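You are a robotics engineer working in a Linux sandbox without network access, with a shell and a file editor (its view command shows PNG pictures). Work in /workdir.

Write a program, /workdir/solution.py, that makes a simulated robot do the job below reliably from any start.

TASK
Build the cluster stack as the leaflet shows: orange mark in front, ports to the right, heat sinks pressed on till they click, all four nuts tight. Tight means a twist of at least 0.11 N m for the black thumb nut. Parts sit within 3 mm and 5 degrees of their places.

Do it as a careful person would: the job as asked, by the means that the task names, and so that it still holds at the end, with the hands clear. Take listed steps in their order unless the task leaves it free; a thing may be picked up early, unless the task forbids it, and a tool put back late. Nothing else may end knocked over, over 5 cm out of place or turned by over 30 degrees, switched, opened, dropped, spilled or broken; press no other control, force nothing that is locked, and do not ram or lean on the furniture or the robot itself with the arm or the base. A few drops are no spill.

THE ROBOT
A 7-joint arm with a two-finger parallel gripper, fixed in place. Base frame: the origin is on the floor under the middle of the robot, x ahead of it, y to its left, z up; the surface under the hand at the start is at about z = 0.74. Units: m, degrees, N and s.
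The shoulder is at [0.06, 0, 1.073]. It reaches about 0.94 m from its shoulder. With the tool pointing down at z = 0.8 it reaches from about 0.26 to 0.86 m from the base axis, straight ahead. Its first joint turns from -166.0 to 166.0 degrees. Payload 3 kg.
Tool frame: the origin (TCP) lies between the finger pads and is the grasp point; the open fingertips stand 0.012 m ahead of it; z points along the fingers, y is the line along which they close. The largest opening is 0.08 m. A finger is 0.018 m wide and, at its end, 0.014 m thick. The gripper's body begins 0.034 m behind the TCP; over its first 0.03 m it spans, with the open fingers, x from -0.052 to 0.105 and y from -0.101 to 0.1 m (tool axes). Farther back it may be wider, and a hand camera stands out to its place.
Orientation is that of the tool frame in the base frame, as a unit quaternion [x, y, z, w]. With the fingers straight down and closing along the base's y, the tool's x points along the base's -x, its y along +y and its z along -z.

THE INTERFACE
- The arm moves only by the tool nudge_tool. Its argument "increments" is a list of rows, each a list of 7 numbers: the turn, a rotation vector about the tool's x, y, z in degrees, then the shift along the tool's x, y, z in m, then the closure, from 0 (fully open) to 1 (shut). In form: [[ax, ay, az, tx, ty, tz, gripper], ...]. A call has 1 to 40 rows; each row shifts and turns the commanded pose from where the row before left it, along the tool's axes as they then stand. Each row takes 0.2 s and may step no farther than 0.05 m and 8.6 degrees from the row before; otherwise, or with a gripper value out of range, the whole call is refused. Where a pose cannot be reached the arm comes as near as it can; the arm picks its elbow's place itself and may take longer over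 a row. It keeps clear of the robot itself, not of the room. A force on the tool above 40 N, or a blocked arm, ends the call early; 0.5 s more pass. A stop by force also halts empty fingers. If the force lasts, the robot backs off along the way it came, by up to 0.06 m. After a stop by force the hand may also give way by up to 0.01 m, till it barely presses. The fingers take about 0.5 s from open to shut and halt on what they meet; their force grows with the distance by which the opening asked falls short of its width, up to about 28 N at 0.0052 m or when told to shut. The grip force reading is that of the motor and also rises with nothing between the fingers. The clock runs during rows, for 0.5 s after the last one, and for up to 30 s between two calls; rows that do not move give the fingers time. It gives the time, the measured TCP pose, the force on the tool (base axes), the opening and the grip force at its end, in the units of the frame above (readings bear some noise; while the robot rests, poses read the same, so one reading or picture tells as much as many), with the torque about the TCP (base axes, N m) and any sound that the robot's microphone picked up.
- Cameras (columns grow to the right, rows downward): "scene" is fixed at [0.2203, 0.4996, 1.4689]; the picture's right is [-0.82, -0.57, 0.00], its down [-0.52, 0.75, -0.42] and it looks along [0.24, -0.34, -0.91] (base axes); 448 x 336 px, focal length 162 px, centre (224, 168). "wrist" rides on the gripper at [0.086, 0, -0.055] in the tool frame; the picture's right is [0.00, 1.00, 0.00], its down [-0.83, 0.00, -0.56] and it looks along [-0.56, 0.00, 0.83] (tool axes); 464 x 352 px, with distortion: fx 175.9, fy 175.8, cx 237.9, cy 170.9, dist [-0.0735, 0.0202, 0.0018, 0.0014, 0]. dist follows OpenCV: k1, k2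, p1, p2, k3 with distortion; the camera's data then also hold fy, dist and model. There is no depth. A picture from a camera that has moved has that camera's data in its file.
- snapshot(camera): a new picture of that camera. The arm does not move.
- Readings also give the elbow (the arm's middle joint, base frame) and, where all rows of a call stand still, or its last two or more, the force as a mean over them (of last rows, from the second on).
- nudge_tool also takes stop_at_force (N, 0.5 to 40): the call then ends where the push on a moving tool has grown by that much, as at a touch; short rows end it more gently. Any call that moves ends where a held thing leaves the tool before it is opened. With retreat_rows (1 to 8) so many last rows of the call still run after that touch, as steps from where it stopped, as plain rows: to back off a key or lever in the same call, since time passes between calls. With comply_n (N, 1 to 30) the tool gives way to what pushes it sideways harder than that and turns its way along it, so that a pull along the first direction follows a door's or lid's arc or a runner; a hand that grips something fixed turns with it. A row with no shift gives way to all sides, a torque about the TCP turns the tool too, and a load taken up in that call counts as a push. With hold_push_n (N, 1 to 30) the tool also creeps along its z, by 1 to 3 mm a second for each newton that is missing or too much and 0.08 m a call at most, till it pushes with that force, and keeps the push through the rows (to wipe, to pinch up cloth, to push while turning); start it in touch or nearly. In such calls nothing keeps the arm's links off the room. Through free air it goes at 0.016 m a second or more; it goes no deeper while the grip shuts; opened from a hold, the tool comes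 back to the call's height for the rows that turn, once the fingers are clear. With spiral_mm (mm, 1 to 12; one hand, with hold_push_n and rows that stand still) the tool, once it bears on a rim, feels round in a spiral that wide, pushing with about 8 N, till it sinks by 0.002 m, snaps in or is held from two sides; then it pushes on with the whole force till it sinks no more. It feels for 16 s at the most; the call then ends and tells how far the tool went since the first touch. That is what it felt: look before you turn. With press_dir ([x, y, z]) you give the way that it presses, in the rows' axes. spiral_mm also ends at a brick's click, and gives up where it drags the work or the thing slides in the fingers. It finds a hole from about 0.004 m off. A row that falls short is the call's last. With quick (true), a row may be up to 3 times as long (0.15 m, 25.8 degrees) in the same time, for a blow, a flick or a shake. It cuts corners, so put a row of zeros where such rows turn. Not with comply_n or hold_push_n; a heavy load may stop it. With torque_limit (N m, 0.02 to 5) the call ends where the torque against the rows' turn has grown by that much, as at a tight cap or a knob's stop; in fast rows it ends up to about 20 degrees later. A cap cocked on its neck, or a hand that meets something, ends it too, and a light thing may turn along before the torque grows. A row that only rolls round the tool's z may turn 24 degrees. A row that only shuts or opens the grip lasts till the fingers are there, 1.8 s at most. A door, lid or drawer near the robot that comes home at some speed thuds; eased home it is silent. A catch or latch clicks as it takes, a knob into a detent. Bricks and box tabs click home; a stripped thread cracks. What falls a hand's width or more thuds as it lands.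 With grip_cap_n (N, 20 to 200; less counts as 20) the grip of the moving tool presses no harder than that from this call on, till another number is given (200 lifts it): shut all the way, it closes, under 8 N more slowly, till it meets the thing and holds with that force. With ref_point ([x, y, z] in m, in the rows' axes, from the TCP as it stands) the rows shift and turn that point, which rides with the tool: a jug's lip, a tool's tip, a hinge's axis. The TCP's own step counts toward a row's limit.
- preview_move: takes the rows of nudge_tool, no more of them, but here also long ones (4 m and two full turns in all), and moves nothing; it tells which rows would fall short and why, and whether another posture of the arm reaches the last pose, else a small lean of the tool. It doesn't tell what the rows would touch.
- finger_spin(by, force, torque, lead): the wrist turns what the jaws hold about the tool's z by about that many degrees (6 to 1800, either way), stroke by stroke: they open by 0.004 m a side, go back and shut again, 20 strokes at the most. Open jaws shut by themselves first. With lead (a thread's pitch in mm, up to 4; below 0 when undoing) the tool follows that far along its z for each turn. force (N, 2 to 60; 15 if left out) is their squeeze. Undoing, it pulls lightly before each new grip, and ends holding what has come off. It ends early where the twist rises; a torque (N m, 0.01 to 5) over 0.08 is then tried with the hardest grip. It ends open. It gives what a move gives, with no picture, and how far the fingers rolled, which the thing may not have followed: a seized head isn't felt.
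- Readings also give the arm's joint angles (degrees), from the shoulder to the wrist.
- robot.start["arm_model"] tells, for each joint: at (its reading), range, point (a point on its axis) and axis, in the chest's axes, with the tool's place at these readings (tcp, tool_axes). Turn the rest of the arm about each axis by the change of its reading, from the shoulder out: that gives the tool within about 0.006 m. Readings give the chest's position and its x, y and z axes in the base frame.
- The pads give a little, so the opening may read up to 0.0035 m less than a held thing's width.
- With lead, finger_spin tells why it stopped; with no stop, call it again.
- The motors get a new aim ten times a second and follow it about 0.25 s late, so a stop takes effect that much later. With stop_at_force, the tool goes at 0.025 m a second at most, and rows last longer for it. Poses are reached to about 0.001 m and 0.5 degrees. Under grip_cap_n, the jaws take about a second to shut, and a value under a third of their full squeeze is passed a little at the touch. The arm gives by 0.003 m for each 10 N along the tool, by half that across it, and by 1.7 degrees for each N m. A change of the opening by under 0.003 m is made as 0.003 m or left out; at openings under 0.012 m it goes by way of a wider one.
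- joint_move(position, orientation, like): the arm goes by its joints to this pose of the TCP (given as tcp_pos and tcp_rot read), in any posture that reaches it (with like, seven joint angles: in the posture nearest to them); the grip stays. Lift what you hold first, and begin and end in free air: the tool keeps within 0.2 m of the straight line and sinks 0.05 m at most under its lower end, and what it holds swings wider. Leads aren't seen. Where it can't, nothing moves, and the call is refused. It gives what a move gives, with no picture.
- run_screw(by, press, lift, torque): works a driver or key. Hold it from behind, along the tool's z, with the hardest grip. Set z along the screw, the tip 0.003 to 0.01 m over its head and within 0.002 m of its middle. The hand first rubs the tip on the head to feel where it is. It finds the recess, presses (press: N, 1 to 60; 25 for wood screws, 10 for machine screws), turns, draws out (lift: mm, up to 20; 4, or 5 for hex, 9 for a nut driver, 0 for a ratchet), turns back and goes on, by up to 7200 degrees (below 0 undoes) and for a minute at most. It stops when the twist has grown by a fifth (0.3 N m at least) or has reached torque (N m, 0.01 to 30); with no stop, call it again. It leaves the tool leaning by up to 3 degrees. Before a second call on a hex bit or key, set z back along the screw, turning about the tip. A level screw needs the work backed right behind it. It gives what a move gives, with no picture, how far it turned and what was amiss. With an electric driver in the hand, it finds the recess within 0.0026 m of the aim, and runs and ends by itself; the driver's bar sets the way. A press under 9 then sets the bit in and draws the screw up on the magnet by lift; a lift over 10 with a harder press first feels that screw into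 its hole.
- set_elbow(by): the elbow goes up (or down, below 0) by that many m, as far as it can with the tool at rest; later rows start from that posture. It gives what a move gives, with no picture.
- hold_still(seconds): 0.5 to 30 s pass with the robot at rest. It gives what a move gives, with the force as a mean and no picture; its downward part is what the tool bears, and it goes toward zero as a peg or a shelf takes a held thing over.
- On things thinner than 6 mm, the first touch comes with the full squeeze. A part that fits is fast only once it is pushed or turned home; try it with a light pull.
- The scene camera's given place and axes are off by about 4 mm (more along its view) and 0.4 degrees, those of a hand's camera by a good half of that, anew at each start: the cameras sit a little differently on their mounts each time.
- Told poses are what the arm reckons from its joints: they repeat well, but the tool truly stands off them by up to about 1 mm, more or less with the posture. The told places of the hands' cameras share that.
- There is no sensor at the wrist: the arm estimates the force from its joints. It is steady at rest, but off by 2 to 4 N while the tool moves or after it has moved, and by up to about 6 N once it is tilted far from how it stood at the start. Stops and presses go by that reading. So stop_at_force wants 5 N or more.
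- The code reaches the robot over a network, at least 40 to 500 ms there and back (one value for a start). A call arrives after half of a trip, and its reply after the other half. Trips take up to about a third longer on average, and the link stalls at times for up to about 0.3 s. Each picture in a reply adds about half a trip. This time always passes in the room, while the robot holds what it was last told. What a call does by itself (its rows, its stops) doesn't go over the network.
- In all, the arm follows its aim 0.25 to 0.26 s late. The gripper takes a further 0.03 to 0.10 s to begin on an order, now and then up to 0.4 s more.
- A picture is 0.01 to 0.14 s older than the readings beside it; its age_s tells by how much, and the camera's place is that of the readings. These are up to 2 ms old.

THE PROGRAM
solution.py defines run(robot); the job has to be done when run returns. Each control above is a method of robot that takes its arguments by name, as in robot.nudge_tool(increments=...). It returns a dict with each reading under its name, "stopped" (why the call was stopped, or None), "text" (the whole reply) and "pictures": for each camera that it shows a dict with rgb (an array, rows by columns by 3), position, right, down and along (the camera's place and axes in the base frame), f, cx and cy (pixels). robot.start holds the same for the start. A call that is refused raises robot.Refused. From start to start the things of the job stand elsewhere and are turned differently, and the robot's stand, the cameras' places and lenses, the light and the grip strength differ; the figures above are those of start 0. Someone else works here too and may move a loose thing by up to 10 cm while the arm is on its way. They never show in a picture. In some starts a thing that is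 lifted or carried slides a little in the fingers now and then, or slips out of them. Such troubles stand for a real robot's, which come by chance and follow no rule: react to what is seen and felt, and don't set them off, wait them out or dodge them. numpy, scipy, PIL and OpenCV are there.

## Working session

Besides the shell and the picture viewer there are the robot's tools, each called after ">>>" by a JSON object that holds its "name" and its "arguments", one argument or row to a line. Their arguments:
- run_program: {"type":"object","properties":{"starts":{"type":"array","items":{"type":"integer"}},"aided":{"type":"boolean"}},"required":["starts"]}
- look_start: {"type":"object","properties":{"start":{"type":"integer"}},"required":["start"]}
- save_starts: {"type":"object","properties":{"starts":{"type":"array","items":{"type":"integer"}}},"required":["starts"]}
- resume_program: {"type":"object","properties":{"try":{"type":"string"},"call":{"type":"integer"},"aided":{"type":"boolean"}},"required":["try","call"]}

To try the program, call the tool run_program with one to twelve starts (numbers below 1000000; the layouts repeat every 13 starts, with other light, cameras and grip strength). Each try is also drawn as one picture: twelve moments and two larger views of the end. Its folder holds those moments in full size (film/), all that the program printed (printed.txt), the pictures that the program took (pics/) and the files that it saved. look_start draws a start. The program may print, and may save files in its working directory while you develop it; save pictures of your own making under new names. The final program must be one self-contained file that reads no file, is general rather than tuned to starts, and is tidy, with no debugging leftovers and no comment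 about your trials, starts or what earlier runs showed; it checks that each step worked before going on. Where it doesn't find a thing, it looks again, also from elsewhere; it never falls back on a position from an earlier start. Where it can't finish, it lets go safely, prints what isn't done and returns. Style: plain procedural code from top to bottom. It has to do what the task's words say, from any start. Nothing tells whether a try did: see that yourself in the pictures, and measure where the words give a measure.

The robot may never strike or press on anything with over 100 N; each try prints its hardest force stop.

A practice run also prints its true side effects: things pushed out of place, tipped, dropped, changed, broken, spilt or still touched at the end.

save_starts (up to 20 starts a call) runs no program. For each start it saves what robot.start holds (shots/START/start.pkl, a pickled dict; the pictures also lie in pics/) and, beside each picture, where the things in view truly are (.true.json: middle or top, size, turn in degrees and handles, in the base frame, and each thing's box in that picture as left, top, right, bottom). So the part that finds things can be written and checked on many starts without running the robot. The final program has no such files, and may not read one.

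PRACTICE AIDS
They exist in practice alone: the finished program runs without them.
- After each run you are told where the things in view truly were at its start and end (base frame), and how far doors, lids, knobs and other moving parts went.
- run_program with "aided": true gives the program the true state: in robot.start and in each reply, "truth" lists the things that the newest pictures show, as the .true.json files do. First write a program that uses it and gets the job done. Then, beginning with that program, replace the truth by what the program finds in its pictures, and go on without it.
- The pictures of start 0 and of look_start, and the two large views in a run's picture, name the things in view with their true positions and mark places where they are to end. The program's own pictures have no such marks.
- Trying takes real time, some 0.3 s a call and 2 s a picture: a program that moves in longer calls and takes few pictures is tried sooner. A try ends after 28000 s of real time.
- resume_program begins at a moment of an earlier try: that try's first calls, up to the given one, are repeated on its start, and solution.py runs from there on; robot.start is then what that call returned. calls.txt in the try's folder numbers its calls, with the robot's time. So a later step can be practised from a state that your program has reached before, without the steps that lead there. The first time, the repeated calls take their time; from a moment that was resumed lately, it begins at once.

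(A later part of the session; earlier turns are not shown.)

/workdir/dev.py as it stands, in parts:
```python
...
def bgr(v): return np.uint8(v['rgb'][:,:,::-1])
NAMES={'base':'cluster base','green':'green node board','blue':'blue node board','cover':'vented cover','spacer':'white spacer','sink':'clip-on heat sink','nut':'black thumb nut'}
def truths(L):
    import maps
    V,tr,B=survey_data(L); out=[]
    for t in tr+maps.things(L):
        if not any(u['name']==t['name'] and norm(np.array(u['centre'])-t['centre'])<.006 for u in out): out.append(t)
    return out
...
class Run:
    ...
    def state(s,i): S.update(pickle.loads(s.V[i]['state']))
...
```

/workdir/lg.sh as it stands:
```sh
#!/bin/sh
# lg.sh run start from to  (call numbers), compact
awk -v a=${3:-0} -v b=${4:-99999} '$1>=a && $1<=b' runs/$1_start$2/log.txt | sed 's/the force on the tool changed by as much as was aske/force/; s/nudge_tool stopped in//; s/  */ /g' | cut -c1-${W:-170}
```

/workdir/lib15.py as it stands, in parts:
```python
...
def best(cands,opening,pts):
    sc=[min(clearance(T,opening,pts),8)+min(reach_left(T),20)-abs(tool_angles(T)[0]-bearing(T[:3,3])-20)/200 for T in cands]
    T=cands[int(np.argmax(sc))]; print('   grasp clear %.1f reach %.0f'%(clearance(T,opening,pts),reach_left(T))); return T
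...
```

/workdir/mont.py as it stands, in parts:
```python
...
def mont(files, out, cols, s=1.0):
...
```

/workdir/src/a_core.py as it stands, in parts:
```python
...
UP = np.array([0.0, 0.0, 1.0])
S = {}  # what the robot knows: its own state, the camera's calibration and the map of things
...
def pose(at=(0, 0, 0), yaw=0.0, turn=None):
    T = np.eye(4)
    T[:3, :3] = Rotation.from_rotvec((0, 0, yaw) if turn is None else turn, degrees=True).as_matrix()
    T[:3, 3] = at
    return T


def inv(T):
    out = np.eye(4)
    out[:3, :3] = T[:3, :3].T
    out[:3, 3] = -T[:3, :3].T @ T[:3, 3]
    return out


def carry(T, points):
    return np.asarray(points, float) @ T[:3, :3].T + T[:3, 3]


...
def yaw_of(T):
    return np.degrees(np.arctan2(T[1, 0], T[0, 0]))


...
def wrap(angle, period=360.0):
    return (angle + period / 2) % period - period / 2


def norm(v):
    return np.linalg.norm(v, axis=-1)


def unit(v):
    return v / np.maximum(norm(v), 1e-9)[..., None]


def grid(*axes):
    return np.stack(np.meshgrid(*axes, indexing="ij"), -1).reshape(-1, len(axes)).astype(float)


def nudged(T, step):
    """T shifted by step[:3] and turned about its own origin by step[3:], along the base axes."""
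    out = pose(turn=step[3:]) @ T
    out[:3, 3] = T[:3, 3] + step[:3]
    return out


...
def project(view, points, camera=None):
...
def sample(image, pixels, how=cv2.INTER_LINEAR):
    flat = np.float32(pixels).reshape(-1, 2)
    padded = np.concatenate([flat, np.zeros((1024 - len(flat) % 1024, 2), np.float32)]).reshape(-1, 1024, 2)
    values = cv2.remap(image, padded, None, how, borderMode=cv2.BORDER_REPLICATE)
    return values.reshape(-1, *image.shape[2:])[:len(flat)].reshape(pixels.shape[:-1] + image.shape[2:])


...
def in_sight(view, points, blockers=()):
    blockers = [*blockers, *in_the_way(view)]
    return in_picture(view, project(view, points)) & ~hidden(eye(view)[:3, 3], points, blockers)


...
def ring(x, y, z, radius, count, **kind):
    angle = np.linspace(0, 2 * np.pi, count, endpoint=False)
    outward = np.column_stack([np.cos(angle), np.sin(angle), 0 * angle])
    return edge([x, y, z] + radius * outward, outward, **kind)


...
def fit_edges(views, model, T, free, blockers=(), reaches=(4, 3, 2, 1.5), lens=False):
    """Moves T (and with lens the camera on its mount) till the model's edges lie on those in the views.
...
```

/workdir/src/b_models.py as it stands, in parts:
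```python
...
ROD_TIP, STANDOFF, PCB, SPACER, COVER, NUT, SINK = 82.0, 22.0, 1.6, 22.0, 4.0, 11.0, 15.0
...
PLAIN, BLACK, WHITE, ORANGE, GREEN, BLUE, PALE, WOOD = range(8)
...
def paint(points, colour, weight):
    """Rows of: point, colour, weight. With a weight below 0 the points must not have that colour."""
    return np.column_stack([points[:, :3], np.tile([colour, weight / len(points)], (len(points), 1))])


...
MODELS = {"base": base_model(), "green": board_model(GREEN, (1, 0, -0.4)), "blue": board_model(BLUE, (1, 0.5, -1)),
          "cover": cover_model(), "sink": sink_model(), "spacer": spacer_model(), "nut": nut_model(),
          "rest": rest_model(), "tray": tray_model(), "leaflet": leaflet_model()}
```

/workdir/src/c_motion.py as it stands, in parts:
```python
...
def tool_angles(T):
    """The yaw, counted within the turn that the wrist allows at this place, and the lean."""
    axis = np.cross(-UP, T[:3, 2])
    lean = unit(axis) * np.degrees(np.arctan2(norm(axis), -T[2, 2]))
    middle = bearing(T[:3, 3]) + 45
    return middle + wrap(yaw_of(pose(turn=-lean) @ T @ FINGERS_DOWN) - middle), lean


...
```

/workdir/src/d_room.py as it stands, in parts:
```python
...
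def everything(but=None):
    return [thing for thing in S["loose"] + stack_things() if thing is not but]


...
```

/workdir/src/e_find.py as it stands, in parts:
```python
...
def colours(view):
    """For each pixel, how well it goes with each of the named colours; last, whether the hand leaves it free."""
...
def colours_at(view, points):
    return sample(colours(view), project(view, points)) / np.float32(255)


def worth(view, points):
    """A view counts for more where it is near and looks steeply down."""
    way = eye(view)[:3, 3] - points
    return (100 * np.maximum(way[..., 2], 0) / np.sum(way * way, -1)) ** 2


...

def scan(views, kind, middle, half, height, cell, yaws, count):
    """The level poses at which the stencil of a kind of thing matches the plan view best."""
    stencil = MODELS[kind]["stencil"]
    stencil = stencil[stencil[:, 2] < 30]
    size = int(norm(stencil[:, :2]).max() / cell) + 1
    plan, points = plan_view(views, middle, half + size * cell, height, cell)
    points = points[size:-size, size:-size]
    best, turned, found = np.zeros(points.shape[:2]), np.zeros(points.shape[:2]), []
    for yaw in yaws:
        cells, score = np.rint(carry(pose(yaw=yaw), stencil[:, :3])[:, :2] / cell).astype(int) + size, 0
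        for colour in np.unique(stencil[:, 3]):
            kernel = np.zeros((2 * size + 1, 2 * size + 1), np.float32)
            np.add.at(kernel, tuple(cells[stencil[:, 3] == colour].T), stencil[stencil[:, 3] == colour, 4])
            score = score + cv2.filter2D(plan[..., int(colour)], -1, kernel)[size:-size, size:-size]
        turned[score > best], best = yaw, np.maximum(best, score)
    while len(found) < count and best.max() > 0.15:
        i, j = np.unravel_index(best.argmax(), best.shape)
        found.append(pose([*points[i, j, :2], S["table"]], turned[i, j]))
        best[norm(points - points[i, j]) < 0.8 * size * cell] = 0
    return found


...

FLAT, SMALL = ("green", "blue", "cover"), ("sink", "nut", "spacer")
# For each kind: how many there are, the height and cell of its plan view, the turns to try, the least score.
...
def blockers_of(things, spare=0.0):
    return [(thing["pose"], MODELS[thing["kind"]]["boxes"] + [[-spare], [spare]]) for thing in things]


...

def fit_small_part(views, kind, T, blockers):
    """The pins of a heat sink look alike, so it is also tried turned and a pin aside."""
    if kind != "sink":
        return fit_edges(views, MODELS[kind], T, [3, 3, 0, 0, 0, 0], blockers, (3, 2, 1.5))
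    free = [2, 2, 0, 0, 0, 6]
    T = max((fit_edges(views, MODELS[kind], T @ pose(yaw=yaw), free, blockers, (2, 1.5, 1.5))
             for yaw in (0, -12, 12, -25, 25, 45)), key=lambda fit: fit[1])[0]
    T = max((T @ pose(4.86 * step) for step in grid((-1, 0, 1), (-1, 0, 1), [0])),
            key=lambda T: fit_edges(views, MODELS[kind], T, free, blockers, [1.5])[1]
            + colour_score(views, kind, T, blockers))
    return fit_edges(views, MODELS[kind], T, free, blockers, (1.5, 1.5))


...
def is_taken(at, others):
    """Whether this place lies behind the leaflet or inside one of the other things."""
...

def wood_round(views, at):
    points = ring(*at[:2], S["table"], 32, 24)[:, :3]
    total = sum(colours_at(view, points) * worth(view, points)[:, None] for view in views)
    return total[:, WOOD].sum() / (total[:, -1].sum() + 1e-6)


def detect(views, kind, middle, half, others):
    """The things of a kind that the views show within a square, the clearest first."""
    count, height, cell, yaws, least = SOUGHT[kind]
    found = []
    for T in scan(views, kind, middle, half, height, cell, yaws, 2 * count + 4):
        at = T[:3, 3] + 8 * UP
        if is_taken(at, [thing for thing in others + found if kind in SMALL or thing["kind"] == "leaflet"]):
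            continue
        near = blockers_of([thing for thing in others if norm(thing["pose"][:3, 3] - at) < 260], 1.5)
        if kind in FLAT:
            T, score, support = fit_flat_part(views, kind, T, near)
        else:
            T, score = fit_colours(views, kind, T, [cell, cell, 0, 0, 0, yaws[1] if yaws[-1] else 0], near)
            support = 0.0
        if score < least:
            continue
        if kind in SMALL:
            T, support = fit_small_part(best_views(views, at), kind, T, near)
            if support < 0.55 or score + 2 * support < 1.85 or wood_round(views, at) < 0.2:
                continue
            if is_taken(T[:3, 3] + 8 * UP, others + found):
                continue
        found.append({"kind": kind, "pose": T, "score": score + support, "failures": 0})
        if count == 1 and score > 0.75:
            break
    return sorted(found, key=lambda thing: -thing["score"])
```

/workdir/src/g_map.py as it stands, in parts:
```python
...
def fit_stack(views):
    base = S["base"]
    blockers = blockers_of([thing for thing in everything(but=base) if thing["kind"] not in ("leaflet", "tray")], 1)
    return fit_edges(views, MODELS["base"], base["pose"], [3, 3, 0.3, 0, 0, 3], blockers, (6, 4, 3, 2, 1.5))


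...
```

View /workdir/v/a.png

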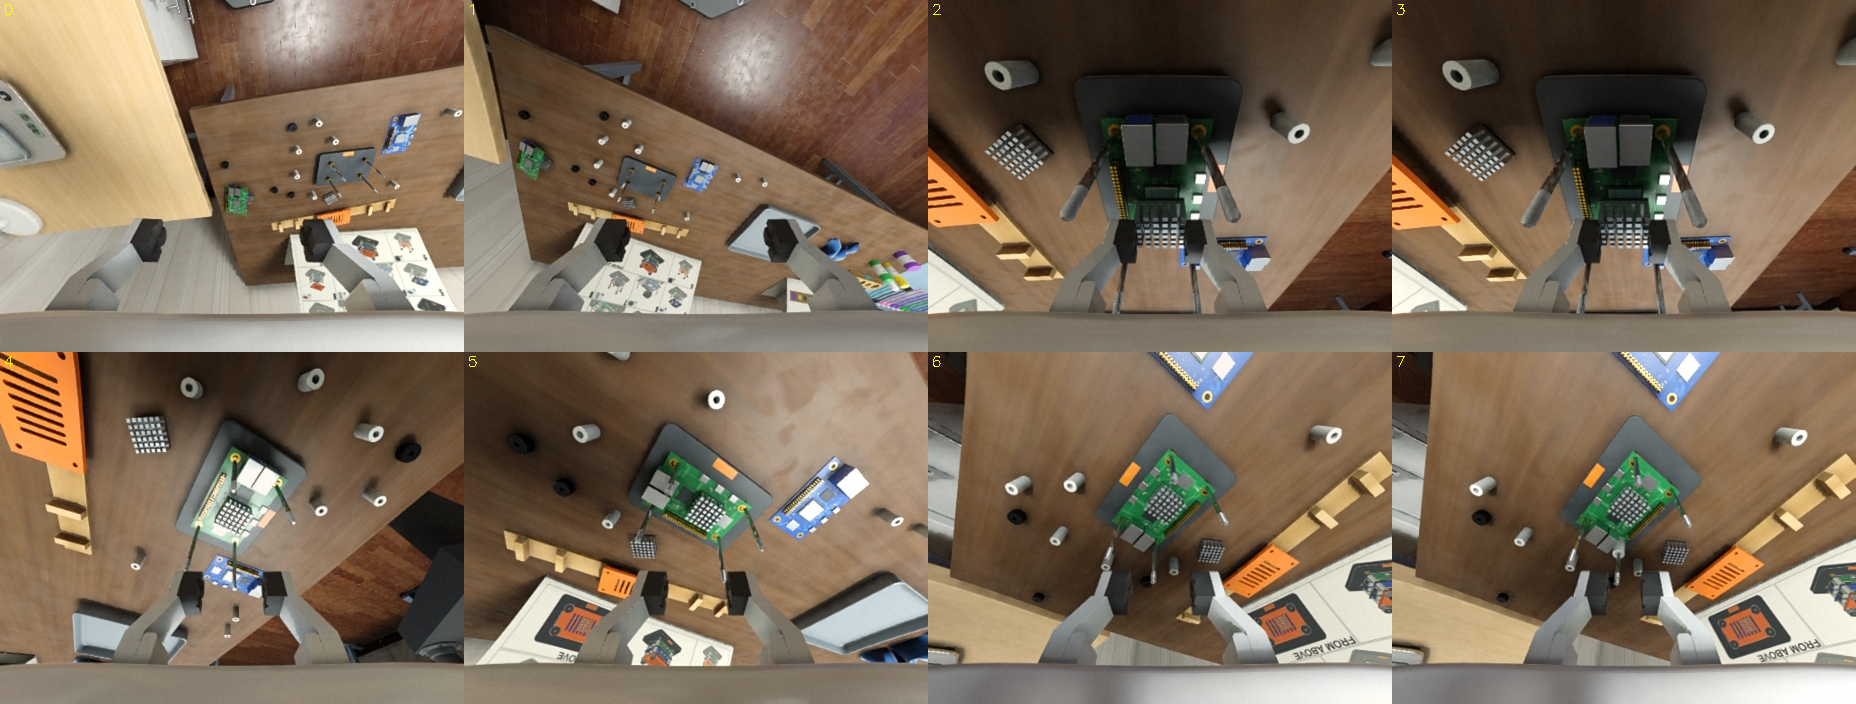

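```bash
cd /workdir && for s in 26 28 29 30 31 32 33 35 36 37; do ./lg.sh 025 $s | awk -v s=$s '/install.*sink/{on=1} /install.*spacer/{on=0} on&&/ n1 /{n1=$7" "$8" "$9} on&&/! row/{t=$0} on&&/snap/{sn=$0} on&&/measure_seated/{print s, "n1",n1; print "    ",t; print "    ",sn; print "    ",$0; t=""}'; done | sed 's/q7.*//; s/nudge_tool None//' | cut -c1-140; grep -h 'calibrate' runs/025*/log.txt | cut -c12-
```

```text
26 n1 [0.6 0.4 0.
     
      192 298 !  snap F [-4.0, -3.8, 20.3] w 0.0259 at [349.2 421.3 786.5] 
      201 312 measure_seated -> [0.6 0.1 0.3] y0.3 t0.0 0.99
26 n1 [0.3 0.3 0.1]
      461 701 ! row 9: force F [-0.3, 0.6, 1.2] w 0.0259 at [349.8 420.8 810.4] 
      469 713 !  snap F [-4.2, -3.8, 22.3] w 0.0259 at [350. 421.5 808.7] 
      478 728 measure_seated -> [0. 0.4 0.2] y0.3 t0.0 1.00
28 n1 [-0.1 0.2 0.1]
      193 292 ! row 9: force F [0.6, -0.5, 1.1] w 0.0258 at [373.5 499.9 786.1] 
      200 302 !  snap F [-3.4, -5.8, 19.4] w 0.0258 at [374. 500.5 784.8] 
      212 320 measure_seated -> [-0.4 -0.5 -0.2] y0.1 t0.0 1.00
28 n1 [-0.8 0.2 0.1]
      517 746 ! row 8: force F [-0.4, -0.9, 0.2] w 0.0258 at [373.6 499. 809.8] 
      524 756 !  snap F [-2.4, -3.4, 17.9] w 0.0258 at [374.2 499.4 808. ] 
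      536 773 measure_seated -> [-0.4 0. -0.1] y-0.0 t0.0 0.98
29 n1 [-0.2 0.7 0.1]
      171 258 ! row 13: the force on the tool changed by as much as was ask F [-1.2, -1.9, 1.4] w 0.0259 at [555.5 -95.9 763. ] 
      218 316 !  snap F [-6.6, -1.0, 17.6] w 0.0259 at [727.2 4.6 784.9] 
      227 329 measure_seated -> [ 0.3 0.2 -0.4] y-0.0 t0.0 0.99
29 n1 [-0.1 0.4 0.1]
     
      491 680 !  snap F [-5.1, -2.1, 19.8] w 0.0261 at [724.7 5.3 807.5] 
      500 693 measure_seated -> [ 0.5 -0. -0.7] y0.3 t0.0 0.99
30 n1 [0.4 0.1 0.1]
      287 465 ! row 8: force F [-3.2, -0.9, 0.2] w 0.026 at [661.9 112.2 786.5] 
      297 478 !  snap F [-9.8, -1.5, 24.2] w 0.026 at [662.2 112.3 785.4] 
      306 492 measure_seated -> [ 0. -0.7 0. ] y0.2 t0.0 0.98
30 n1 [-0.3 0.1 0.1]
      600 912 ! row 9: force F [-1.6, -1.3, 0.2] w 0.026 at [661.8 112.1 810.4] 
      608 923 !  snap F [-5.4, -2.2, 18.4] w 0.026 at [662.4 112.3 808.9] 
      617 937 measure_seated -> [-0. 0.4 -0. ] y0.1 t0.0 0.98
31 n1 [-0.1 0.4 0.1]
     
      134 228 !  snap F [-8.3, -2.7, 22.8] w 0.0257 at [661.1 273.6 784.7] 
      143 243 measure_seated -> [ 0.3 -0.4 -0. ] y0.5 t0.0 1.00
31 n1 [-0.1 0.9 0.1]
     
      380 621 !  snap F [-5.5, -1.6, 18.4] w 0.026 at [660.6 275.7 809.2] 
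      389 635 measure_seated -> [ 0. -0.7 -0.5] y0.2 t0.0 0.99
32 n1 [-0.5 0.1 0.1]
      187 296 ! row 14: the force on the tool changed by as much as was ask F [-1.7, 0.4, 0.6] w 0.0262 at [193.9 400.6 760.5] 
      225 354 !  snap F [-1.2, -2.5, 16.0] w 0.0258 at [404.7 404.7 784.8] 
      234 367 measure_seated -> [-0.3 -0.2 -0.2] y-0.3 t0.0 1.00
33 n1 [-0.3 0.1 0.2]
      143 252 ! row 9: force F [-2.1, 0.8, 0.3] w 0.0259 at [422.1 294. 786.9] 
      150 264 !  snap F [-6.7, -4.0, 22.0] w 0.0259 at [422.5 294.3 785.2] 
      162 284 measure_seated -> [ 0.3 0.2 -0.1] y0.3 t0.0 0.99
33 n1 [ 0.3 -0.1
      471 798 ! row 8: force F [-3.2, 2.0, 0.1] w 0.0262 at [421.9 294.3 808.5] 
      476 807 !  snap F [-3.8, 2.7, 14.2] w 0.0262 at [422.5 295. 807.4] 
      488 827 measure_seated -> [ 0.4 0.1 -0.4] y0.3 t0.0 0.98
35 n1 [-0.2 0.1 -0.
      148 219 ! row 3: the force on the tool passed its limit at 40 N (the snap F [0.2, -1.1, 2.0] w 0.0259 at [438.6 520.2 785.1] 
      148 219 ! row 3: the force on the tool passed its limit at 40 N (the snap F [0.2, -1.1, 2.0] w 0.0259 at [438.6 520.2 785.1] 
      157 234 measure_seated -> [ 0.6 0.1 -0.1] y-0.2 t0.0 0.84
35 n1 [ 0. -0.3
     
      430 626 !  snap F [-4.0, -6.7, 23.4] w 0.0261 at [439.7 520.4 807.9] 
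      439 639 measure_seated -> [-0.2 0.5 0.2] y-0.1 t0.0 0.86
36 n1 [-0. 0.2 0.1]
     
      161 251 !  snap F [-3.4, -2.6, 13.9] w 0.0257 at [375. 406.8 786.1] 
      170 264 measure_seated -> [ 0. -0.5 -0.3] y0.5 t0.0 1.00
36 n1 [0.2 0.1 0.1]
     
      427 636 !  snap F [-2.4, -2.1, 14.8] w 0.026 at [372.1 406.7 807.6] 
      437 651 measure_seated -> [-0.1 -0.4 0.2] y-0.0 t0.0 1.00
37 n1 [1.4 0. 0.1]
     
      139 208 !  snap F [-5.0, -12.8, 24.7] w 0.0257 at [398.4 559.4 784.3] 
      148 222 measure_seated -> [-1.5 1.1 -0.9] y0.1 t0.0 0.87
calibrate -> True base [343.7 426.5 740. ] y120.1 t0.0 s0.78 lens [ 0.7  1.8 -1.2] [ 0.3 -0.  -0.2]
calibrate -> True base [425.5 535.5 740. ] y130.6 t0.0 s0.59 lens [ 1.9 -0.8  2.2] [ 0.2  0.1 -0.2]
calibrate -> True base [370.1 493.  740. ] y-133.1 t0.0 s0.44 lens [-1.9 -1.5  7.1] [ 0.1  0.1 -0.3]
calibrate -> True base [726.4  12.5 740. ] y78.3 t0.0 s0.53 lens [ 0.7  1.4 -0.4] [0.2 0.  0. ]
calibrate -> False base [ 480.4 -625.5  740. ] y-1.6 t0.0 s0.49 lens [0. 0. 0.] [0. 0. 0.]
calibrate -> True base [662.2 103.5 740. ] y-100.0 t0.0 s0.49 lens [ 0.1 -0.4 -2.2] [ 0.3  0.1 -0.3]
calibrate -> True base [666.3 280.4 740. ] y37.5 t0.0 s0.67 lens [ 0.5 -0.2 -5.5] [ 0.1  0.1 -0.1]
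calibrate -> True base [397.5 406.5 740. ] y151.1 t0.0 s0.84 lens [1.1 0.1 3.9] [ 0.4  0.2 -0. ]
calibrate -> True base [416.3 298.  740. ] y131.6 t0.0 s0.76 lens [0.4 0.4 3.2] [-0.   0.2  0.2]
calibrate -> True base [437.9 512.1 740. ] y-114.5 t0.0 s0.58 lens [-0.9  0.7  0.8] [ 0.1  0.4 -0.1]
calibrate -> True base [370.3 414.  740. ] y107.3 t0.0 s0.68 lens [-2.3  0.6  3.7] [ 0.1 -0.  -0.1]
calibrate -> True base [403.  555.9 740. ] y-46.5 t0.0 s0.59 lens [2.4 2.  2. ] [ 0.1  0.4 -0.3]
calibrate -> True base [461.4 483.7 740. ] y-63.1 t0.0 s0.79 lens [-0.4  3.8 -0.2] [ 0.2  0.2 -0.1]
```

```bash
cd /workdir && cat > t2.py <<'E'
from dev import *
import re
rows=[]
for s in (26,28,29,30,31,32,33,35,36,37):
    r=Run(25,s); seat=None
    for l in open(r.d+'/log.txt'):
        m=re.search(r'install v\d+ (\w+) \[(.*?)\]',l)
        if m: kind=m[1]; seat=np.array(m[2].split(),float)
        m=re.search(r'fit_stack -> v(\d+) n1',l)
        if not m: continue
        i=int(m[1]); r.state(i); v=r[i]
        T,sup=fit_stack([v]); B=S['base']['pose']; P=v['tool']@S['held']['grip']
        tb=[t for t in v['truth'] if t['name']==NAMES['base']]; tp=[t for t in v['truth'] if t['name']==NAMES[kind] and norm(np.array(t['centre'][:2])*1000-P[:2,3])<4 and abs(t['foot_top_z'][0]*1000-P[2,3])<4]
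        if not tb or not tp: continue
        TB=pose([*np.array(tb[0]['centre'][:2])*1000,740],yaw_of(B)+0.5*wrap(tb[0]['yaw']-yaw_of(B)))
        c=np.array([1,0,0]) if kind in('green','blue') else np.zeros(3)
        true=carry(inv(TB),np.array(tp[0]['centre'])*1000)[:2]; a=carry(inv(B)@P,c)[:2]; b=carry(inv(T)@P,c)[:2]
        R=(inv(pose(yaw=tool_angles(v['tool'])[0]))@B)[:2,:2]
        rows.append((s,kind,sup,*(R@(true-a)),*(R@(b-a)),tp[0]['foot_top_z'][0]*1000-P[2,3]))
pickle.dump(rows,open('v/rows.pkl','wb'))
A=np.array([(x[0],*x[2:]) for x in rows])
for s in np.unique(A[:,0]):
    a=A[A[:,0]==s]; print(int(s),len(a),'n3 err mean',a[:,2:4].mean(0),'sd',a[:,2:4].std(0),'n1 err mean',(a[:,2:4]-a[:,4:6]).mean(0),'sd',(a[:,2:4]-a[:,4:6]).std(0),'dz',a[:,6].mean().round(2))
a=A[A[:,0]!=28]
for k in (0,1): print('slope',np.polyfit(a[:,4+k],a[:,2+k],1),'rms n3',np.sqrt(np.mean(a[:,2+k]**2)),'rms n1',np.sqrt(np.mean((a[:,2+k]-a[:,4+k])**2)))
E
python3 t2.py
```

```text
26 23 n3 err mean [-0.48 -0.17] sd [0.46 0.41] n1 err mean [ 0.03 -0.38] sd [0.69 0.82] dz -0.54
28 46 n3 err mean [-0.49 -0.44] sd [0.49 0.27] n1 err mean [ 0.04 -0.03] sd [1.26 0.75] dz 0.65
29 15 n3 err mean [-0.32 -0.28] sd [0.65 0.43] n1 err mean [-0.23 -0.45] sd [0.51 0.33] dz 0.0
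30 20 n3 err mean [-0.51  0.12] sd [0.44 0.52] n1 err mean [-0.46 -0.12] sd [0.58 0.59] dz -0.42
31 17 n3 err mean [-0.36 -0.04] sd [0.41 0.4 ] n1 err mean [-0.71 -0.18] sd [0.53 0.34] dz 0.01
32 9 n3 err mean [-0.55  0.35] sd [1.04 0.31] n1 err mean [-0.59  0.4 ] sd [0.95 0.27] dz 0.28
33 17 n3 err mean [-0.21  0.2 ] sd [0.45 0.44] n1 err mean [-0.31  0.24] sd [0.46 0.64] dz -0.16
35 20 n3 err mean [-0.03  0.04] sd [0.47 0.36] n1 err mean [-0.06 -0.07] sd [0.48 0.64] dz -0.11
36 18 n3 err mean [0.04 0.11] sd [0.45 0.43] n1 err mean [-0.01 -0.04] sd [0.59 0.51] dz -0.28
37 7 n3 err mean [ 0.14 -0.07] sd [0.7  0.56] n1 err mean [ 0.01 -0.15] sd [0.69 0.68] dz -0.19
slope [ 0.33 -0.26] rms n3 0.6423120692988671 rms n1 0.6958573454589395
slope [ 0.21 -0.01] rms n3 0.462634885990143 rms n1 0.6401108084412152
```

```bash
cd /workdir && cat > moved.py <<'E'
from dev import *
import sys
run=int(sys.argv[1])
for d in sorted(glob.glob('runs/%03d_start*'%run)):
    s=int(d.split('start')[1]); r=Run(run,s); seen={}; out=[]
    for i,v in enumerate(r.V):
        tcp=v['tool'][:3,3]; st=pickle.loads(v['state']); 
        for t in v['truth'] or []:
            c=np.array(t['centre'])*1000; L=seen.setdefault(t['name'],[])
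            if norm(c-tcp)<62 or (c[2]>768 and st['base'] and norm(c[:2]-st['base']['pose'][:2,3])<60 and 'base' not in t['name']): continue
            if not any(norm(c-p)<6 for p in L):
                L.append(c)
                n={'white spacer':8,'clip-on heat sink':2,'black thumb nut':4}.get(t['name'],1)
                if len(L)>n: out.append('v%d %s %s t%d'%(i,t['name'][:12],np.int32(c),t['tilt']))
    print(s,out)
E
python3 moved.py 25
```

```text
26 ['v54 clip-on heat [480 281 747] t0', 'v347 cluster base [343 421 781] t0']
27 ['v34 green node b [552 532 755] t167']
28 ['v60 clip-on heat [555 415 747] t0', 'v286 white spacer [508 339 751] t0', 'v489 white spacer [215 618 751] t0', 'v514 vented cover [275 677 742] t0']
29 ['v35 green node b [ 690 -322  749] t0', 'v74 clip-on heat [555 -96 747] t0', 'v284 vented cover [740 225 742] t0']
30 ['v62 clip-on heat [704 -93 747] t0', 'v73 clip-on heat [689 -94 747] t0', 'v201 blue node bo [ 706 -123  749] t0', 'v336 vented cover [766 -93 742] t0']
31 ['v239 vented cover [575 461 742] t0']
32 ['v60 clip-on heat [600 399 756] t0', 'v69 clip-on heat [555 520 747] t0', 'v80 clip-on heat [194 400 747] t0']
33 ['v141 blue node bo [391 506 749] t0', 'v309 cluster base [409 297 781] t0']
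35 ['v258 white spacer [317 671 751] t0']
36 ['v33 green node b [554 428 749] t0', 'v107 white spacer [231 449 751] t0', 'v108 white spacer [247 448 751] t0', 'v313 black thumb  [422 463 745] t0', 'v324 black thumb  [540 520 745] t0', 'v334 cluster base [367 407 781] t0']
37 []
38 ['v35 green node b [254 657 749] t0']
```

```bash
cd /workdir && W=200 ./lg.sh 025 32 | grep -v 'track_grip\|ASIDE\|fit_stack' | awk '($1>120 && $1<190) || ($1>470 && $1<560)' | cut -c1-150; cat > t1.py <<'E'
from dev import *
r=Run(25,32); r2=Run(25,28)
mont.mont([bgr(r[i]) for i in (58,59,60,61,201,202,203,204)]+[bgr(r2[i]) for i in (2,3,4,5)],'v/a.png',4,1)
E
python3 t1.py
```

```text
 122 193 MISHAP it lies badly in the hand v57
 122 193 recover v57 
 124 197 put_aside v57 
 127 201 ! row 10: the force on the tool changed by as much as was ask F [-0.1, -0.9, 2.6] w 0.0262 at [599.8 399.5 768.8] q7 -41.2 Tz -0.08 0.07
 129 207 recover -> lea(491,765|0.9) tra(23,527|0.8) blu(351,628|1.9) cov(454,618|1.9) res(452,617|0.6) sin(671,537|1.9) nut(599,483|1.5) nut(681,391|
 129 207 install v58 sink [-8. -2. 24.] real 224
 136 218 MISHAP it does not show clearly v61
 136 218 recover v61 
 137 221 recover -> lea(491,765|0.9) tra(23,527|0.8) blu(351,628|1.9) cov(454,618|1.9) res(452,617|0.6) sin(671,537|1.9) sin(600,400|2.0) nut(599,484|
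 137 221 install v61 sink [-8. -2. 24.] real 234
 143 229 locate -> sink [670.7 536.9 740.3] y33.3 t0.0 s1.91
 153 242 put_aside v68 
 165 262 locate -> sink [555. 520.5 739.7] y80.6 t0.0 s1.85
 165 262 plan_grasp -> grasp w27 p0 tilt0 gap15.0 reach78 direct
 182 287 MISHAP it lies badly in the hand v79
 182 287 recover v79 
 184 291 put_aside v79 
 187 296 ! row 14: the force on the tool changed by as much as was ask F [-1.7, 0.4, 0.6] w 0.0262 at [193.9 400.6 760.5] q7 -19.6 Tz 0.03 -0.12
 189 303 recover -> lea(491,765|0.9) tra(23,527|0.8) blu(351,628|1.9) cov(454,618|1.9) res(452,617|0.6) sin(600,400|2.0) nut(599,483|1.7) nut(735,482|
 189 303 install v80 sink [-8. -2. 24.] real 304
 488 718 measure_seated -> [-0.1 0.6 0.1] y0.1 t0.3 0.98
 488 718 install v205 sink [-8. -2. 47.6] real 717
 494 728 MISHAP it does not show clearly v208
 494 728 recover v208 
 495 730 recover -> lea(491,765|0.9) tra(23,527|0.8) cov(454,618|1.9) res(452,617|0.6) nut(599,483|1.8) nut(681,392|1.7) nut(342,591|1.3) nut(735,482|
 495 730 install v208 sink [-8. -2. 47.6] real 724
 495 730 survey v208 330
 525 760 survey -> lea(491,765|0.9) tra(23,527|0.8) res(452,617|0.6) cov(453,619|1.9) nut(734,482|1.9) nut(599,484|1.9) nut(681,392|1.8) nut(317,196|1
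 525 760 survey v223 520
```

View /workdir/v/a.png

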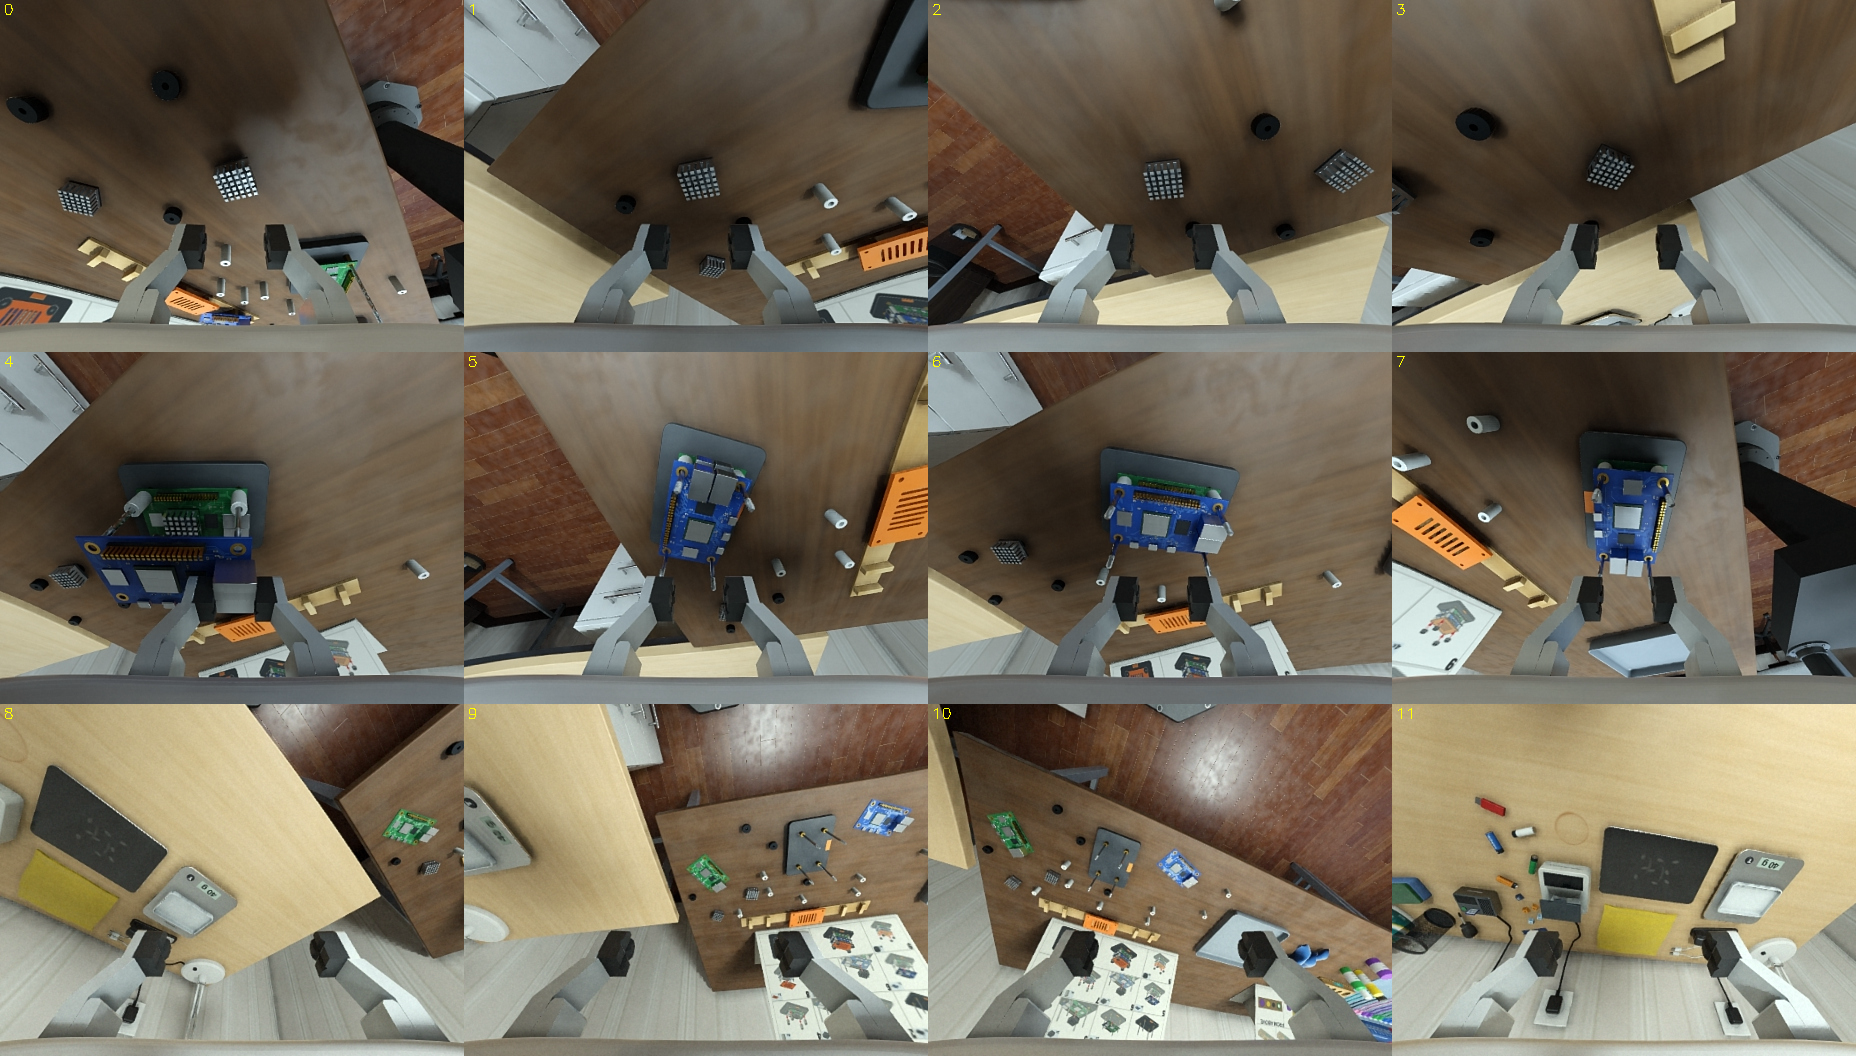

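```bash
cd /workdir && cp -r src src_v1
cat > far.py <<'E'
from dev import *
# far-view data sets with true base and leaflet
D=[]
for d in sorted(glob.glob('runs/02[45]_start*')):
    s=int(d.split('start')[1]); r=Run(int(d[5:8]),s); L=s%13
    tr=truths(L)+[t for v in r.V[:60] for t in v['truth'] or []]
    lf=[t for t in tr if 'leaflet' in t['name']]
    sv=[i for i,v in enumerate(r.V[:60]) if v['tag']=='survey']
    r.state(sv[-1]+1)
    est=[t['pose'] for t in S['loose'] if t['kind']=='leaflet'][0]
    print(s,L,'est',est[:2,3],round(yaw_of(est)),'true',lf and (lf[0]['centre'],lf[0]['yaw'],lf[0]['size']), lf and carry(inv(est),np.array(lf[0]['centre'])*1000))
E
python3 far.py
```

```text
8 8 est [689.39 471.19] -54 true ([0.753, 0.56, 0.873], -54.0, [0.42, 0.193, 0.265]) [-33.89 103.85 133.  ]
26 0 est [581.08 677.99] -36 true ([0.645, 0.751, 0.873], -36.0, [0.42, 0.193, 0.265]) [  9.13  96.61 133.  ]
27 1 est [529.37 686.53] -52 true ([0.601, 0.747, 0.873], -52.0, [0.42, 0.193, 0.265]) [ -2.9  93.7 133. ]
28 2 est [458.8 800.4] -47 true ([0.561, 0.818, 0.873], -45.0, [0.42, 0.193, 0.265]) [ 57.53  86.29 133.  ]
29 3 est [993.12  34.23] -94 true ([1.094, 0.09, 0.873], -94.0, [0.42, 0.193, 0.265]) [-62.79  96.66 133.  ]
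30 4 est [999.13  -3.82] -95 true ([1.096, -0.022, 0.873], -95.0, [0.42, 0.193, 0.265]) [ 10.26  98.02 133.  ]
31 5 est [803.11 469.  ] -42 true ([0.924, 0.495, 0.873], -43.0, [0.42, 0.193, 0.265]) [ 71.68 100.76 133.  ]
32 6 est [491.12 764.87] 14 true ([0.474, 0.855, 0.873], 13.0, [0.42, 0.193, 0.265]) [  5.38  91.58 133.  ]
33 7 est [709.38 550.15] -52 true ([0.782, 0.623, 0.873], -52.0, [0.42, 0.193, 0.265]) [-12.63 102.08 133.  ]
35 9 est [673.47 661.37] -36 true ([0.735, 0.735, 0.873], -37.0, [0.42, 0.193, 0.265]) [  5.74  95.78 133.  ]
36 10 est [525.61 724.46] 4 true ([0.526, 0.82, 0.873], 5.0, [0.42, 0.193, 0.265]) [  7.44  95.25 133.  ]
37 11 est [797.25 782.37] 49 true ([0.612, 0.864, 0.873], -51.0, [0.42, 0.193, 0.265]) [-58.93 193.67 133.  ]
38 12 est [510.46 703.95] -49 true ([0.592, 0.772, 0.873], -49.0, [0.42, 0.193, 0.265]) [  2.14 106.18 133.  ]
```

```bash
cd /workdir && python3 - <<'E'
def sub(f,a,b):
    s=open(f).read(); assert s.count(a)==1,(f,a,s.count(a)); open(f,'w').write(s.replace(a,b))
f='src/e_find.py'
sub(f,'''def scan(views, kind, middle, half, height, cell, yaws, count):
    """The level poses at which the stencil of a kind of thing matches the plan view best."""
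    stencil = MODELS[kind]["stencil"]
    stencil = stencil[stencil[:, 2] < 30]
''','''def scan(views, stencil, middle, half, height, cell, yaws, count):
    """The level poses at which a stencil matches the plan view best, each with its score."""
    stencil = stencil[stencil[:, 2] < 30]
''')
sub(f,'found.append(pose([*points[i, j, :2], S["table"]], turned[i, j]))','found.append((pose([*points[i, j, :2], S["table"]], turned[i, j]), best[i, j]))')
sub(f,'for T in scan(views, kind, middle,','for T, _ in scan(views, MODELS[kind]["stencil"], middle,')
sub(f,'''def wood_round(views, at):
    points = ring(*at[:2], S["table"], 32, 24)[:, :3]''','''def wood_round(views, at, radius=32):
    points = ring(*at[:2], S["table"], radius, 24)[:, :3]''')
E
cat > src/e_stray.py <<'E'


# ---------------------------------------------------------------- finding parts that have fallen

def slab(length, width, height):
    return grid((-length / 2, length / 2), (-width / 2, width / 2), (0, height))


def roller(radius, height):
    return np.vstack([ring(0, 0, z, radius, 16)[:, :3] for z in (0, height)])


# The corners of each part's plain shape, and the colours that it has from any side.
SOLIDS = {"green": (slab(92, 58, PCB), [GREEN]), "blue": (slab(92, 58, PCB), [BLUE]),
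          "cover": (slab(92, 58, COVER), [ORANGE]), "sink": (slab(27, 27, SINK), [PLAIN]),
          "spacer": (roller(6, SPACER), [WHITE, PLAIN]), "nut": (roller(9, NUT), [BLACK, PLAIN])}
COMPASS = ring(0, 0, 0, 1, 16)[:, :2]


def outline_scores(view, corners, colour):
    """For each set of corners: how much more of the colour lies just inside their outline than just outside."""
    outermost = np.argmax(project(view, corners) @ COMPASS.T, 1)
    starts = np.take_along_axis(corners, outermost[..., None], 1)[:, :, None]
    ends = np.roll(starts, -1, 1)
    spots = project(view, starts + np.array([0.15, 0.38, 0.62, 0.85])[:, None] * (ends - starts))
    along = spots[:, :, 3:] - spots[:, :, :1]
    normal = unit(along)[..., ::-1] * (1, -1)
    inner = (spots + project(view, corners.mean(1))[:, None, None]) / 2
    pixels = np.stack([inner, spots - 1.3 * normal, spots + 1.3 * normal, spots + 3.5 * normal])
    seen = sample(np.ascontiguousarray(colours(view)[..., [*colour, -1]]), pixels) / 255
    weight = norm(along) * seen[..., -1].min(0)
    contrast = np.tensordot([0.3, 0.7, -0.6, -0.4], seen[..., :-1].mean(-1), 1)
    return np.sum(weight * contrast, (1, 2)) / np.maximum(weight.sum((1, 2)), 2.8 * norm(along).sum((1, 2)) + 1e-6)


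def fit_outline(views, kind, T, shift, turn, rounds, tries=64):
    """Searches round T, in all six ways, for the pose whose outline the views show best. Returns it and a score."""
    corners, colour = SOLIDS[kind]
    centre = pose(corners.mean(0))
    corners, T = corners - corners.mean(0), T @ centre
    dice, mean, spread = np.random.default_rng(0), np.zeros(6), np.repeat([shift, turn], 3).astype(float)
    for _ in range(rounds):
        steps = np.vstack([mean, mean + spread * dice.standard_normal((tries, 6))])
        turns = Rotation.from_rotvec(steps[:, 3:], degrees=True).as_matrix() @ T[:3, :3]
        moved = corners @ turns.transpose(0, 2, 1) + (T[:3, 3] + steps[:, :3])[:, None]
        sunk = np.maximum(S["table"] - moved[..., 2].min(1), 0)
        steps[:, 2], moved = steps[:, 2] + sunk, moved + sunk[:, None, None] * UP
        scores = np.mean([outline_scores(view, moved, colour) for view in views], 0)
        elite = steps[np.argsort(-scores)[:tries // 8]]
        mean, spread = elite.mean(0), 0.6 * elite.std(0) + 0.4 * spread
    return nudged(T, mean) @ inv(centre), float(scores.max())


def clear_views(views, at, blockers):
    """The nearest views that show a place unhidden."""
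    points = at + 5 * grid((-1, 1), (-1, 1), (0, 1))
    shown = [view for view in views if in_sight(view, points, blockers).mean() > 0.6]
    return sorted(shown, key=lambda view: -worth(view, at))[:4]


def turned_over(kind, T):
    centre = pose(SOLIDS[kind][0].mean(0))
    return T @ centre @ pose(turn=(180, 0, 0)) @ inv(centre)


def tell_sides(views, kind, T, blockers):
    """An outline leaves open which face is up; the edges on the upper face tell. Returns the pose and their support."""
    T = turned_over(kind, T) if T[2, 2] < 0 else T
    free = [2, 2, 2, 5, 5, 5 * (kind in FLAT or kind == "sink")]
    if kind == "sink":
        fits = [fit_small_part(views, kind, start, blockers, free) for start in (T, turned_over(kind, T))]
    else:
        starts = [T @ pose(yaw=yaw) for yaw in ((0, 180) if kind in BOARDS else [0])]
        fits = [fit_edges(views, MODELS[kind], start, free, blockers) for start in starts]
    fitted, support = max(fits, key=lambda fit: fit[1])
    if support > 0.66:
        return fitted, support
    if kind in BOARDS:
        plain = carry(T, grid((-36, -8, 36), (-8, 0, 8), [0]))
        back_up = np.mean([colours_at(view, plain)[:, SOLIDS[kind][1]].mean() for view in views]) > 0.55
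    else:
        back_up = kind == "sink" and (T[2, 2] > 0.7 and support < 0.45 or T[2, 2] < 0.7 and fits[1][1] > fits[0][1])
    return (turned_over(kind, T) if back_up else fitted if kind in BOARDS else T), support


def detect_strays(views, kind, middle, half, heights, others):
    """Parts of a kind within a square, however they lie and at any of these heights; the clearest first."""
    corners, colour = SOLIDS[kind]
    size = norm(corners - corners.mean(0)).max()
    stencil = np.vstack([paint(ring(0, 0, 0, size * share, 16), one, weight / len(colour)) for one in colour
                         for share, weight in ((0.15, 0.5), (0.35, 0.5), (1.2, -1))])
    spots = [(score, T[:3, 3] + height * UP) for height in heights
             for T, score in scan(views, stencil, middle, half, height, 4 if kind in FLAT else 2, [0], 20)]
    tips = [(0, 0, 0), *(55 * ring(0, 0, 0, 1, 4)[:, :3])] if kind in FLAT else [(0, 0, 0), (90, 0, 0)]
    turns = [pose(yaw=yaw) @ pose(turn=tip) for tip in tips for yaw in range(0, 180, 36)]
    blockers, tried, found = blockers_of(others), [], []
    for _, at in sorted(spots, key=lambda spot: -spot[0]):
        near = clear_views(views, at, blockers)
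        if len(tried) == (3 if kind in FLAT else 8) or len(near) < 2 or any(norm(at - old) < size for old in tried):
            continue
        if is_taken(at, [thing for thing in others if kind in SMALL or thing["kind"] == "leaflet"]):
            continue
        tried.append(at)
        starts = [pose(at) @ turn @ pose(-corners.mean(0)) for turn in turns]
        rough = sorted((fit_outline(near, kind, T, size / 5, 16, 5, 40) for T in starts), key=lambda fit: -fit[1])
        T, score = max((fit_outline(near, kind, T, size / 12, 8, 12) for T, _ in rough[:3]), key=lambda fit: fit[1])
        T, support = tell_sides(near, kind, T, blockers)
        found.append({"kind": kind, "pose": T, "score": score, "support": support, "failures": 0})
    return sorted(found, key=lambda thing: -thing["score"])
E
python3 - <<'E'
def sub(f,a,b):
    s=open(f).read(); assert s.count(a)==1,(f,a,s.count(a)); open(f,'w').write(s.replace(a,b))
f='/workdir/src/e_find.py'
sub(f,'FLAT, SMALL = ("green", "blue", "cover"), ("sink", "nut", "spacer")','BOARDS, FLAT, SMALL = ("green", "blue"), ("green", "blue", "cover"), ("sink", "nut", "spacer")')
sub(f,'def fit_small_part(views, kind, T, blockers):','def fit_small_part(views, kind, T, blockers, free=(2, 2, 0, 0, 0, 6)):')
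sub(f,'    free = [2, 2, 0, 0, 0, 6]\n','')
E
cat > stray.py <<'E'
from dev import *
def drawsolid(v,things,s=2,crop=420,c=None):
    im=cv2.resize(bgr(v),None,fx=s,fy=s,interpolation=cv2.INTER_CUBIC)
    for k,t in enumerate(things):
        p=project(v,carry(t['pose'],SOLIDS[t['kind']][0])); cv2.polylines(im,[cv2.convexHull(np.int32((p+.5)*s*16))],True,(255,0,255) if k==0 else (0,255,255),1,cv2.LINE_AA,4)
        if c is None: c=(p.mean(0)+.5)*s
    return cv2.getRectSubPix(im,(crop,crop),tuple(map(float,np.round(c)))) if c is not None else im
def check(r,idx,kind,at=None,half=130,heights=range(6,96,8),si=None):
    V=[r[i] for i in idx]; r.state(idx[0] if si is None else si); S['loose']=[t for t in S['loose'] if t['kind']!=kind or kind in SMALL]
    at=S['base']['pose'][:3,3] if at is None else at; t0=time.time()
    F=detect_strays(V,kind,at,half,heights,everything())
    tr=[t for v in V for t in v['truth'] or [] if t['name']==NAMES[kind]]
    print(r.d[-7:],kind,'%.1fs'%(time.time()-t0))
    for t in F[:4]:
        c=carry(t['pose'],SOLIDS[kind][0].mean(0)); u=min(tr,key=lambda u:norm(np.array(u['centre'])*1000-c)) if tr else None
        print('   ',c.round(1),'tilt %.0f yaw %.0f score %.2f sup %.2f'%(np.degrees(np.arccos(np.clip(t['pose'][2,2],-1,1))),yaw_of(t['pose']),t['score'],t['support']),u and (u['centre'],u['tilt'],u['yaw']))
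    return [drawsolid(v,F,2,300) for v in V[:3]]
if __name__=='__main__':
    ims=[]
    ims+=check(Run(25,27),[37,38,39],'green',(560,540))
    ims+=check(Run(25,29),[304,305,306],'cover')
    ims+=check(Run(25,38),[71,72,73],'sink')
    ims+=check(Run(25,38),[84,85,86],'sink')
    r=Run(25,32); ims+=check(r,[58,59,60],'sink',(600,400),si=50)
    ims+=check(Run(25,36),[313,314,315],'nut')
    mont.mont(ims,'v/a.png',6,1)
E
python3 stray.py
```

```text
start27 green 2.4s
    [553.7 532.1 762.4] tilt 169 yaw 80 score 0.88 sup 0.49 ([0.552, 0.532, 0.755], 167, -100.0)
    [564.6 524.4 796.6] tilt 160 yaw 22 score 0.37 sup 0.24 ([0.552, 0.532, 0.755], 167, -100.0)
    [543.9 522.4 774.4] tilt 150 yaw 72 score 0.35 sup 0.22 ([0.552, 0.532, 0.755], 167, -100.0)
start29 cover 1.9s
    [724.   21.3 812.3] tilt 19 yaw 48 score 0.68 sup 0.98 ([0.724, 0.022, 0.812], 18, -132.0)
    [728.9  39.1 837.5] tilt 14 yaw 35 score 0.28 sup 0.24 ([0.724, 0.022, 0.812], 18, -132.0)
    [771.6  28.4 794.5] tilt 54 yaw 122 score 0.25 sup 0.20 ([0.724, 0.022, 0.812], 18, -132.0)
start38 sink 8.7s
    [438.8 438.8 768. ] tilt 92 yaw 118 score 0.57 sup 0.46 ([0.461, 0.487, 0.773], 6, -79.0)
    [460.1 487.2 773.1] tilt 7 yaw 101 score 0.45 sup 1.00 ([0.461, 0.487, 0.773], 6, -79.0)
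    [412.3 492.6 758.9] tilt 89 yaw 118 score 0.45 sup 0.51 ([0.461, 0.487, 0.773], 6, -79.0)
    [450.  421.2 754. ] tilt 90 yaw 113 score 0.43 sup 0.49 ([0.461, 0.487, 0.773], 6, -79.0)
start38 sink 8.4s
    [438.9 438.4 769.2] tilt 92 yaw 117 score 0.55 sup 0.47 ([0.469, 0.478, 0.786], 21, -9.0)
    [413.  493.3 762.3] tilt 103 yaw 111 score 0.44 sup 0.52 ([0.458, 0.489, 0.773], 5, -75.0)
    [560.5 436.1 758.1] tilt 90 yaw 159 score 0.42 sup 0.34 ([0.469, 0.478, 0.786], 21, -9.0)
    [469.4 544.1 757. ] tilt 119 yaw 121 score 0.42 sup 0.37 ([0.458, 0.489, 0.773], 5, -75.0)
start32 sink 8.1s
    [600.4 399.7 756.3] tilt 0 yaw 70 score 0.74 sup 1.00 ([0.6, 0.399, 0.756], 0, -20.0)
    [669.5 531.1 752.7] tilt 172 yaw 34 score 0.65 sup 0.92 ([0.67, 0.537, 0.747], 0, -147.0)
    [730.8 480.1 759.8] tilt 87 yaw -168 score 0.37 sup 0.45 ([0.67, 0.537, 0.747], 0, -147.0)
    [678.3 397.7 759.2] tilt 60 yaw 58 score 0.35 sup 0.32 ([0.6, 0.399, 0.756], 0, -20.0)
start36 nut 4.1s
    [421.4 462.9 749.3] tilt 85 yaw 44 score 0.70 sup 0.54 ([0.422, 0.463, 0.745], 0, 69.0)
    [421.5 461.9 750.5] tilt 52 yaw 87 score 0.66 sup 0.54 ([0.422, 0.463, 0.745], 0, 69.0)
    [321.1 466.3 795.9] tilt 37 yaw 161 score 0.41 sup 0.51 ([0.336, 0.442, 0.818], 0, 49.0)
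    [406.4 456.7 781.9] tilt 89 yaw 42 score 0.27 sup 0.31 ([0.422, 0.463, 0.745], 0, 69.0)
```

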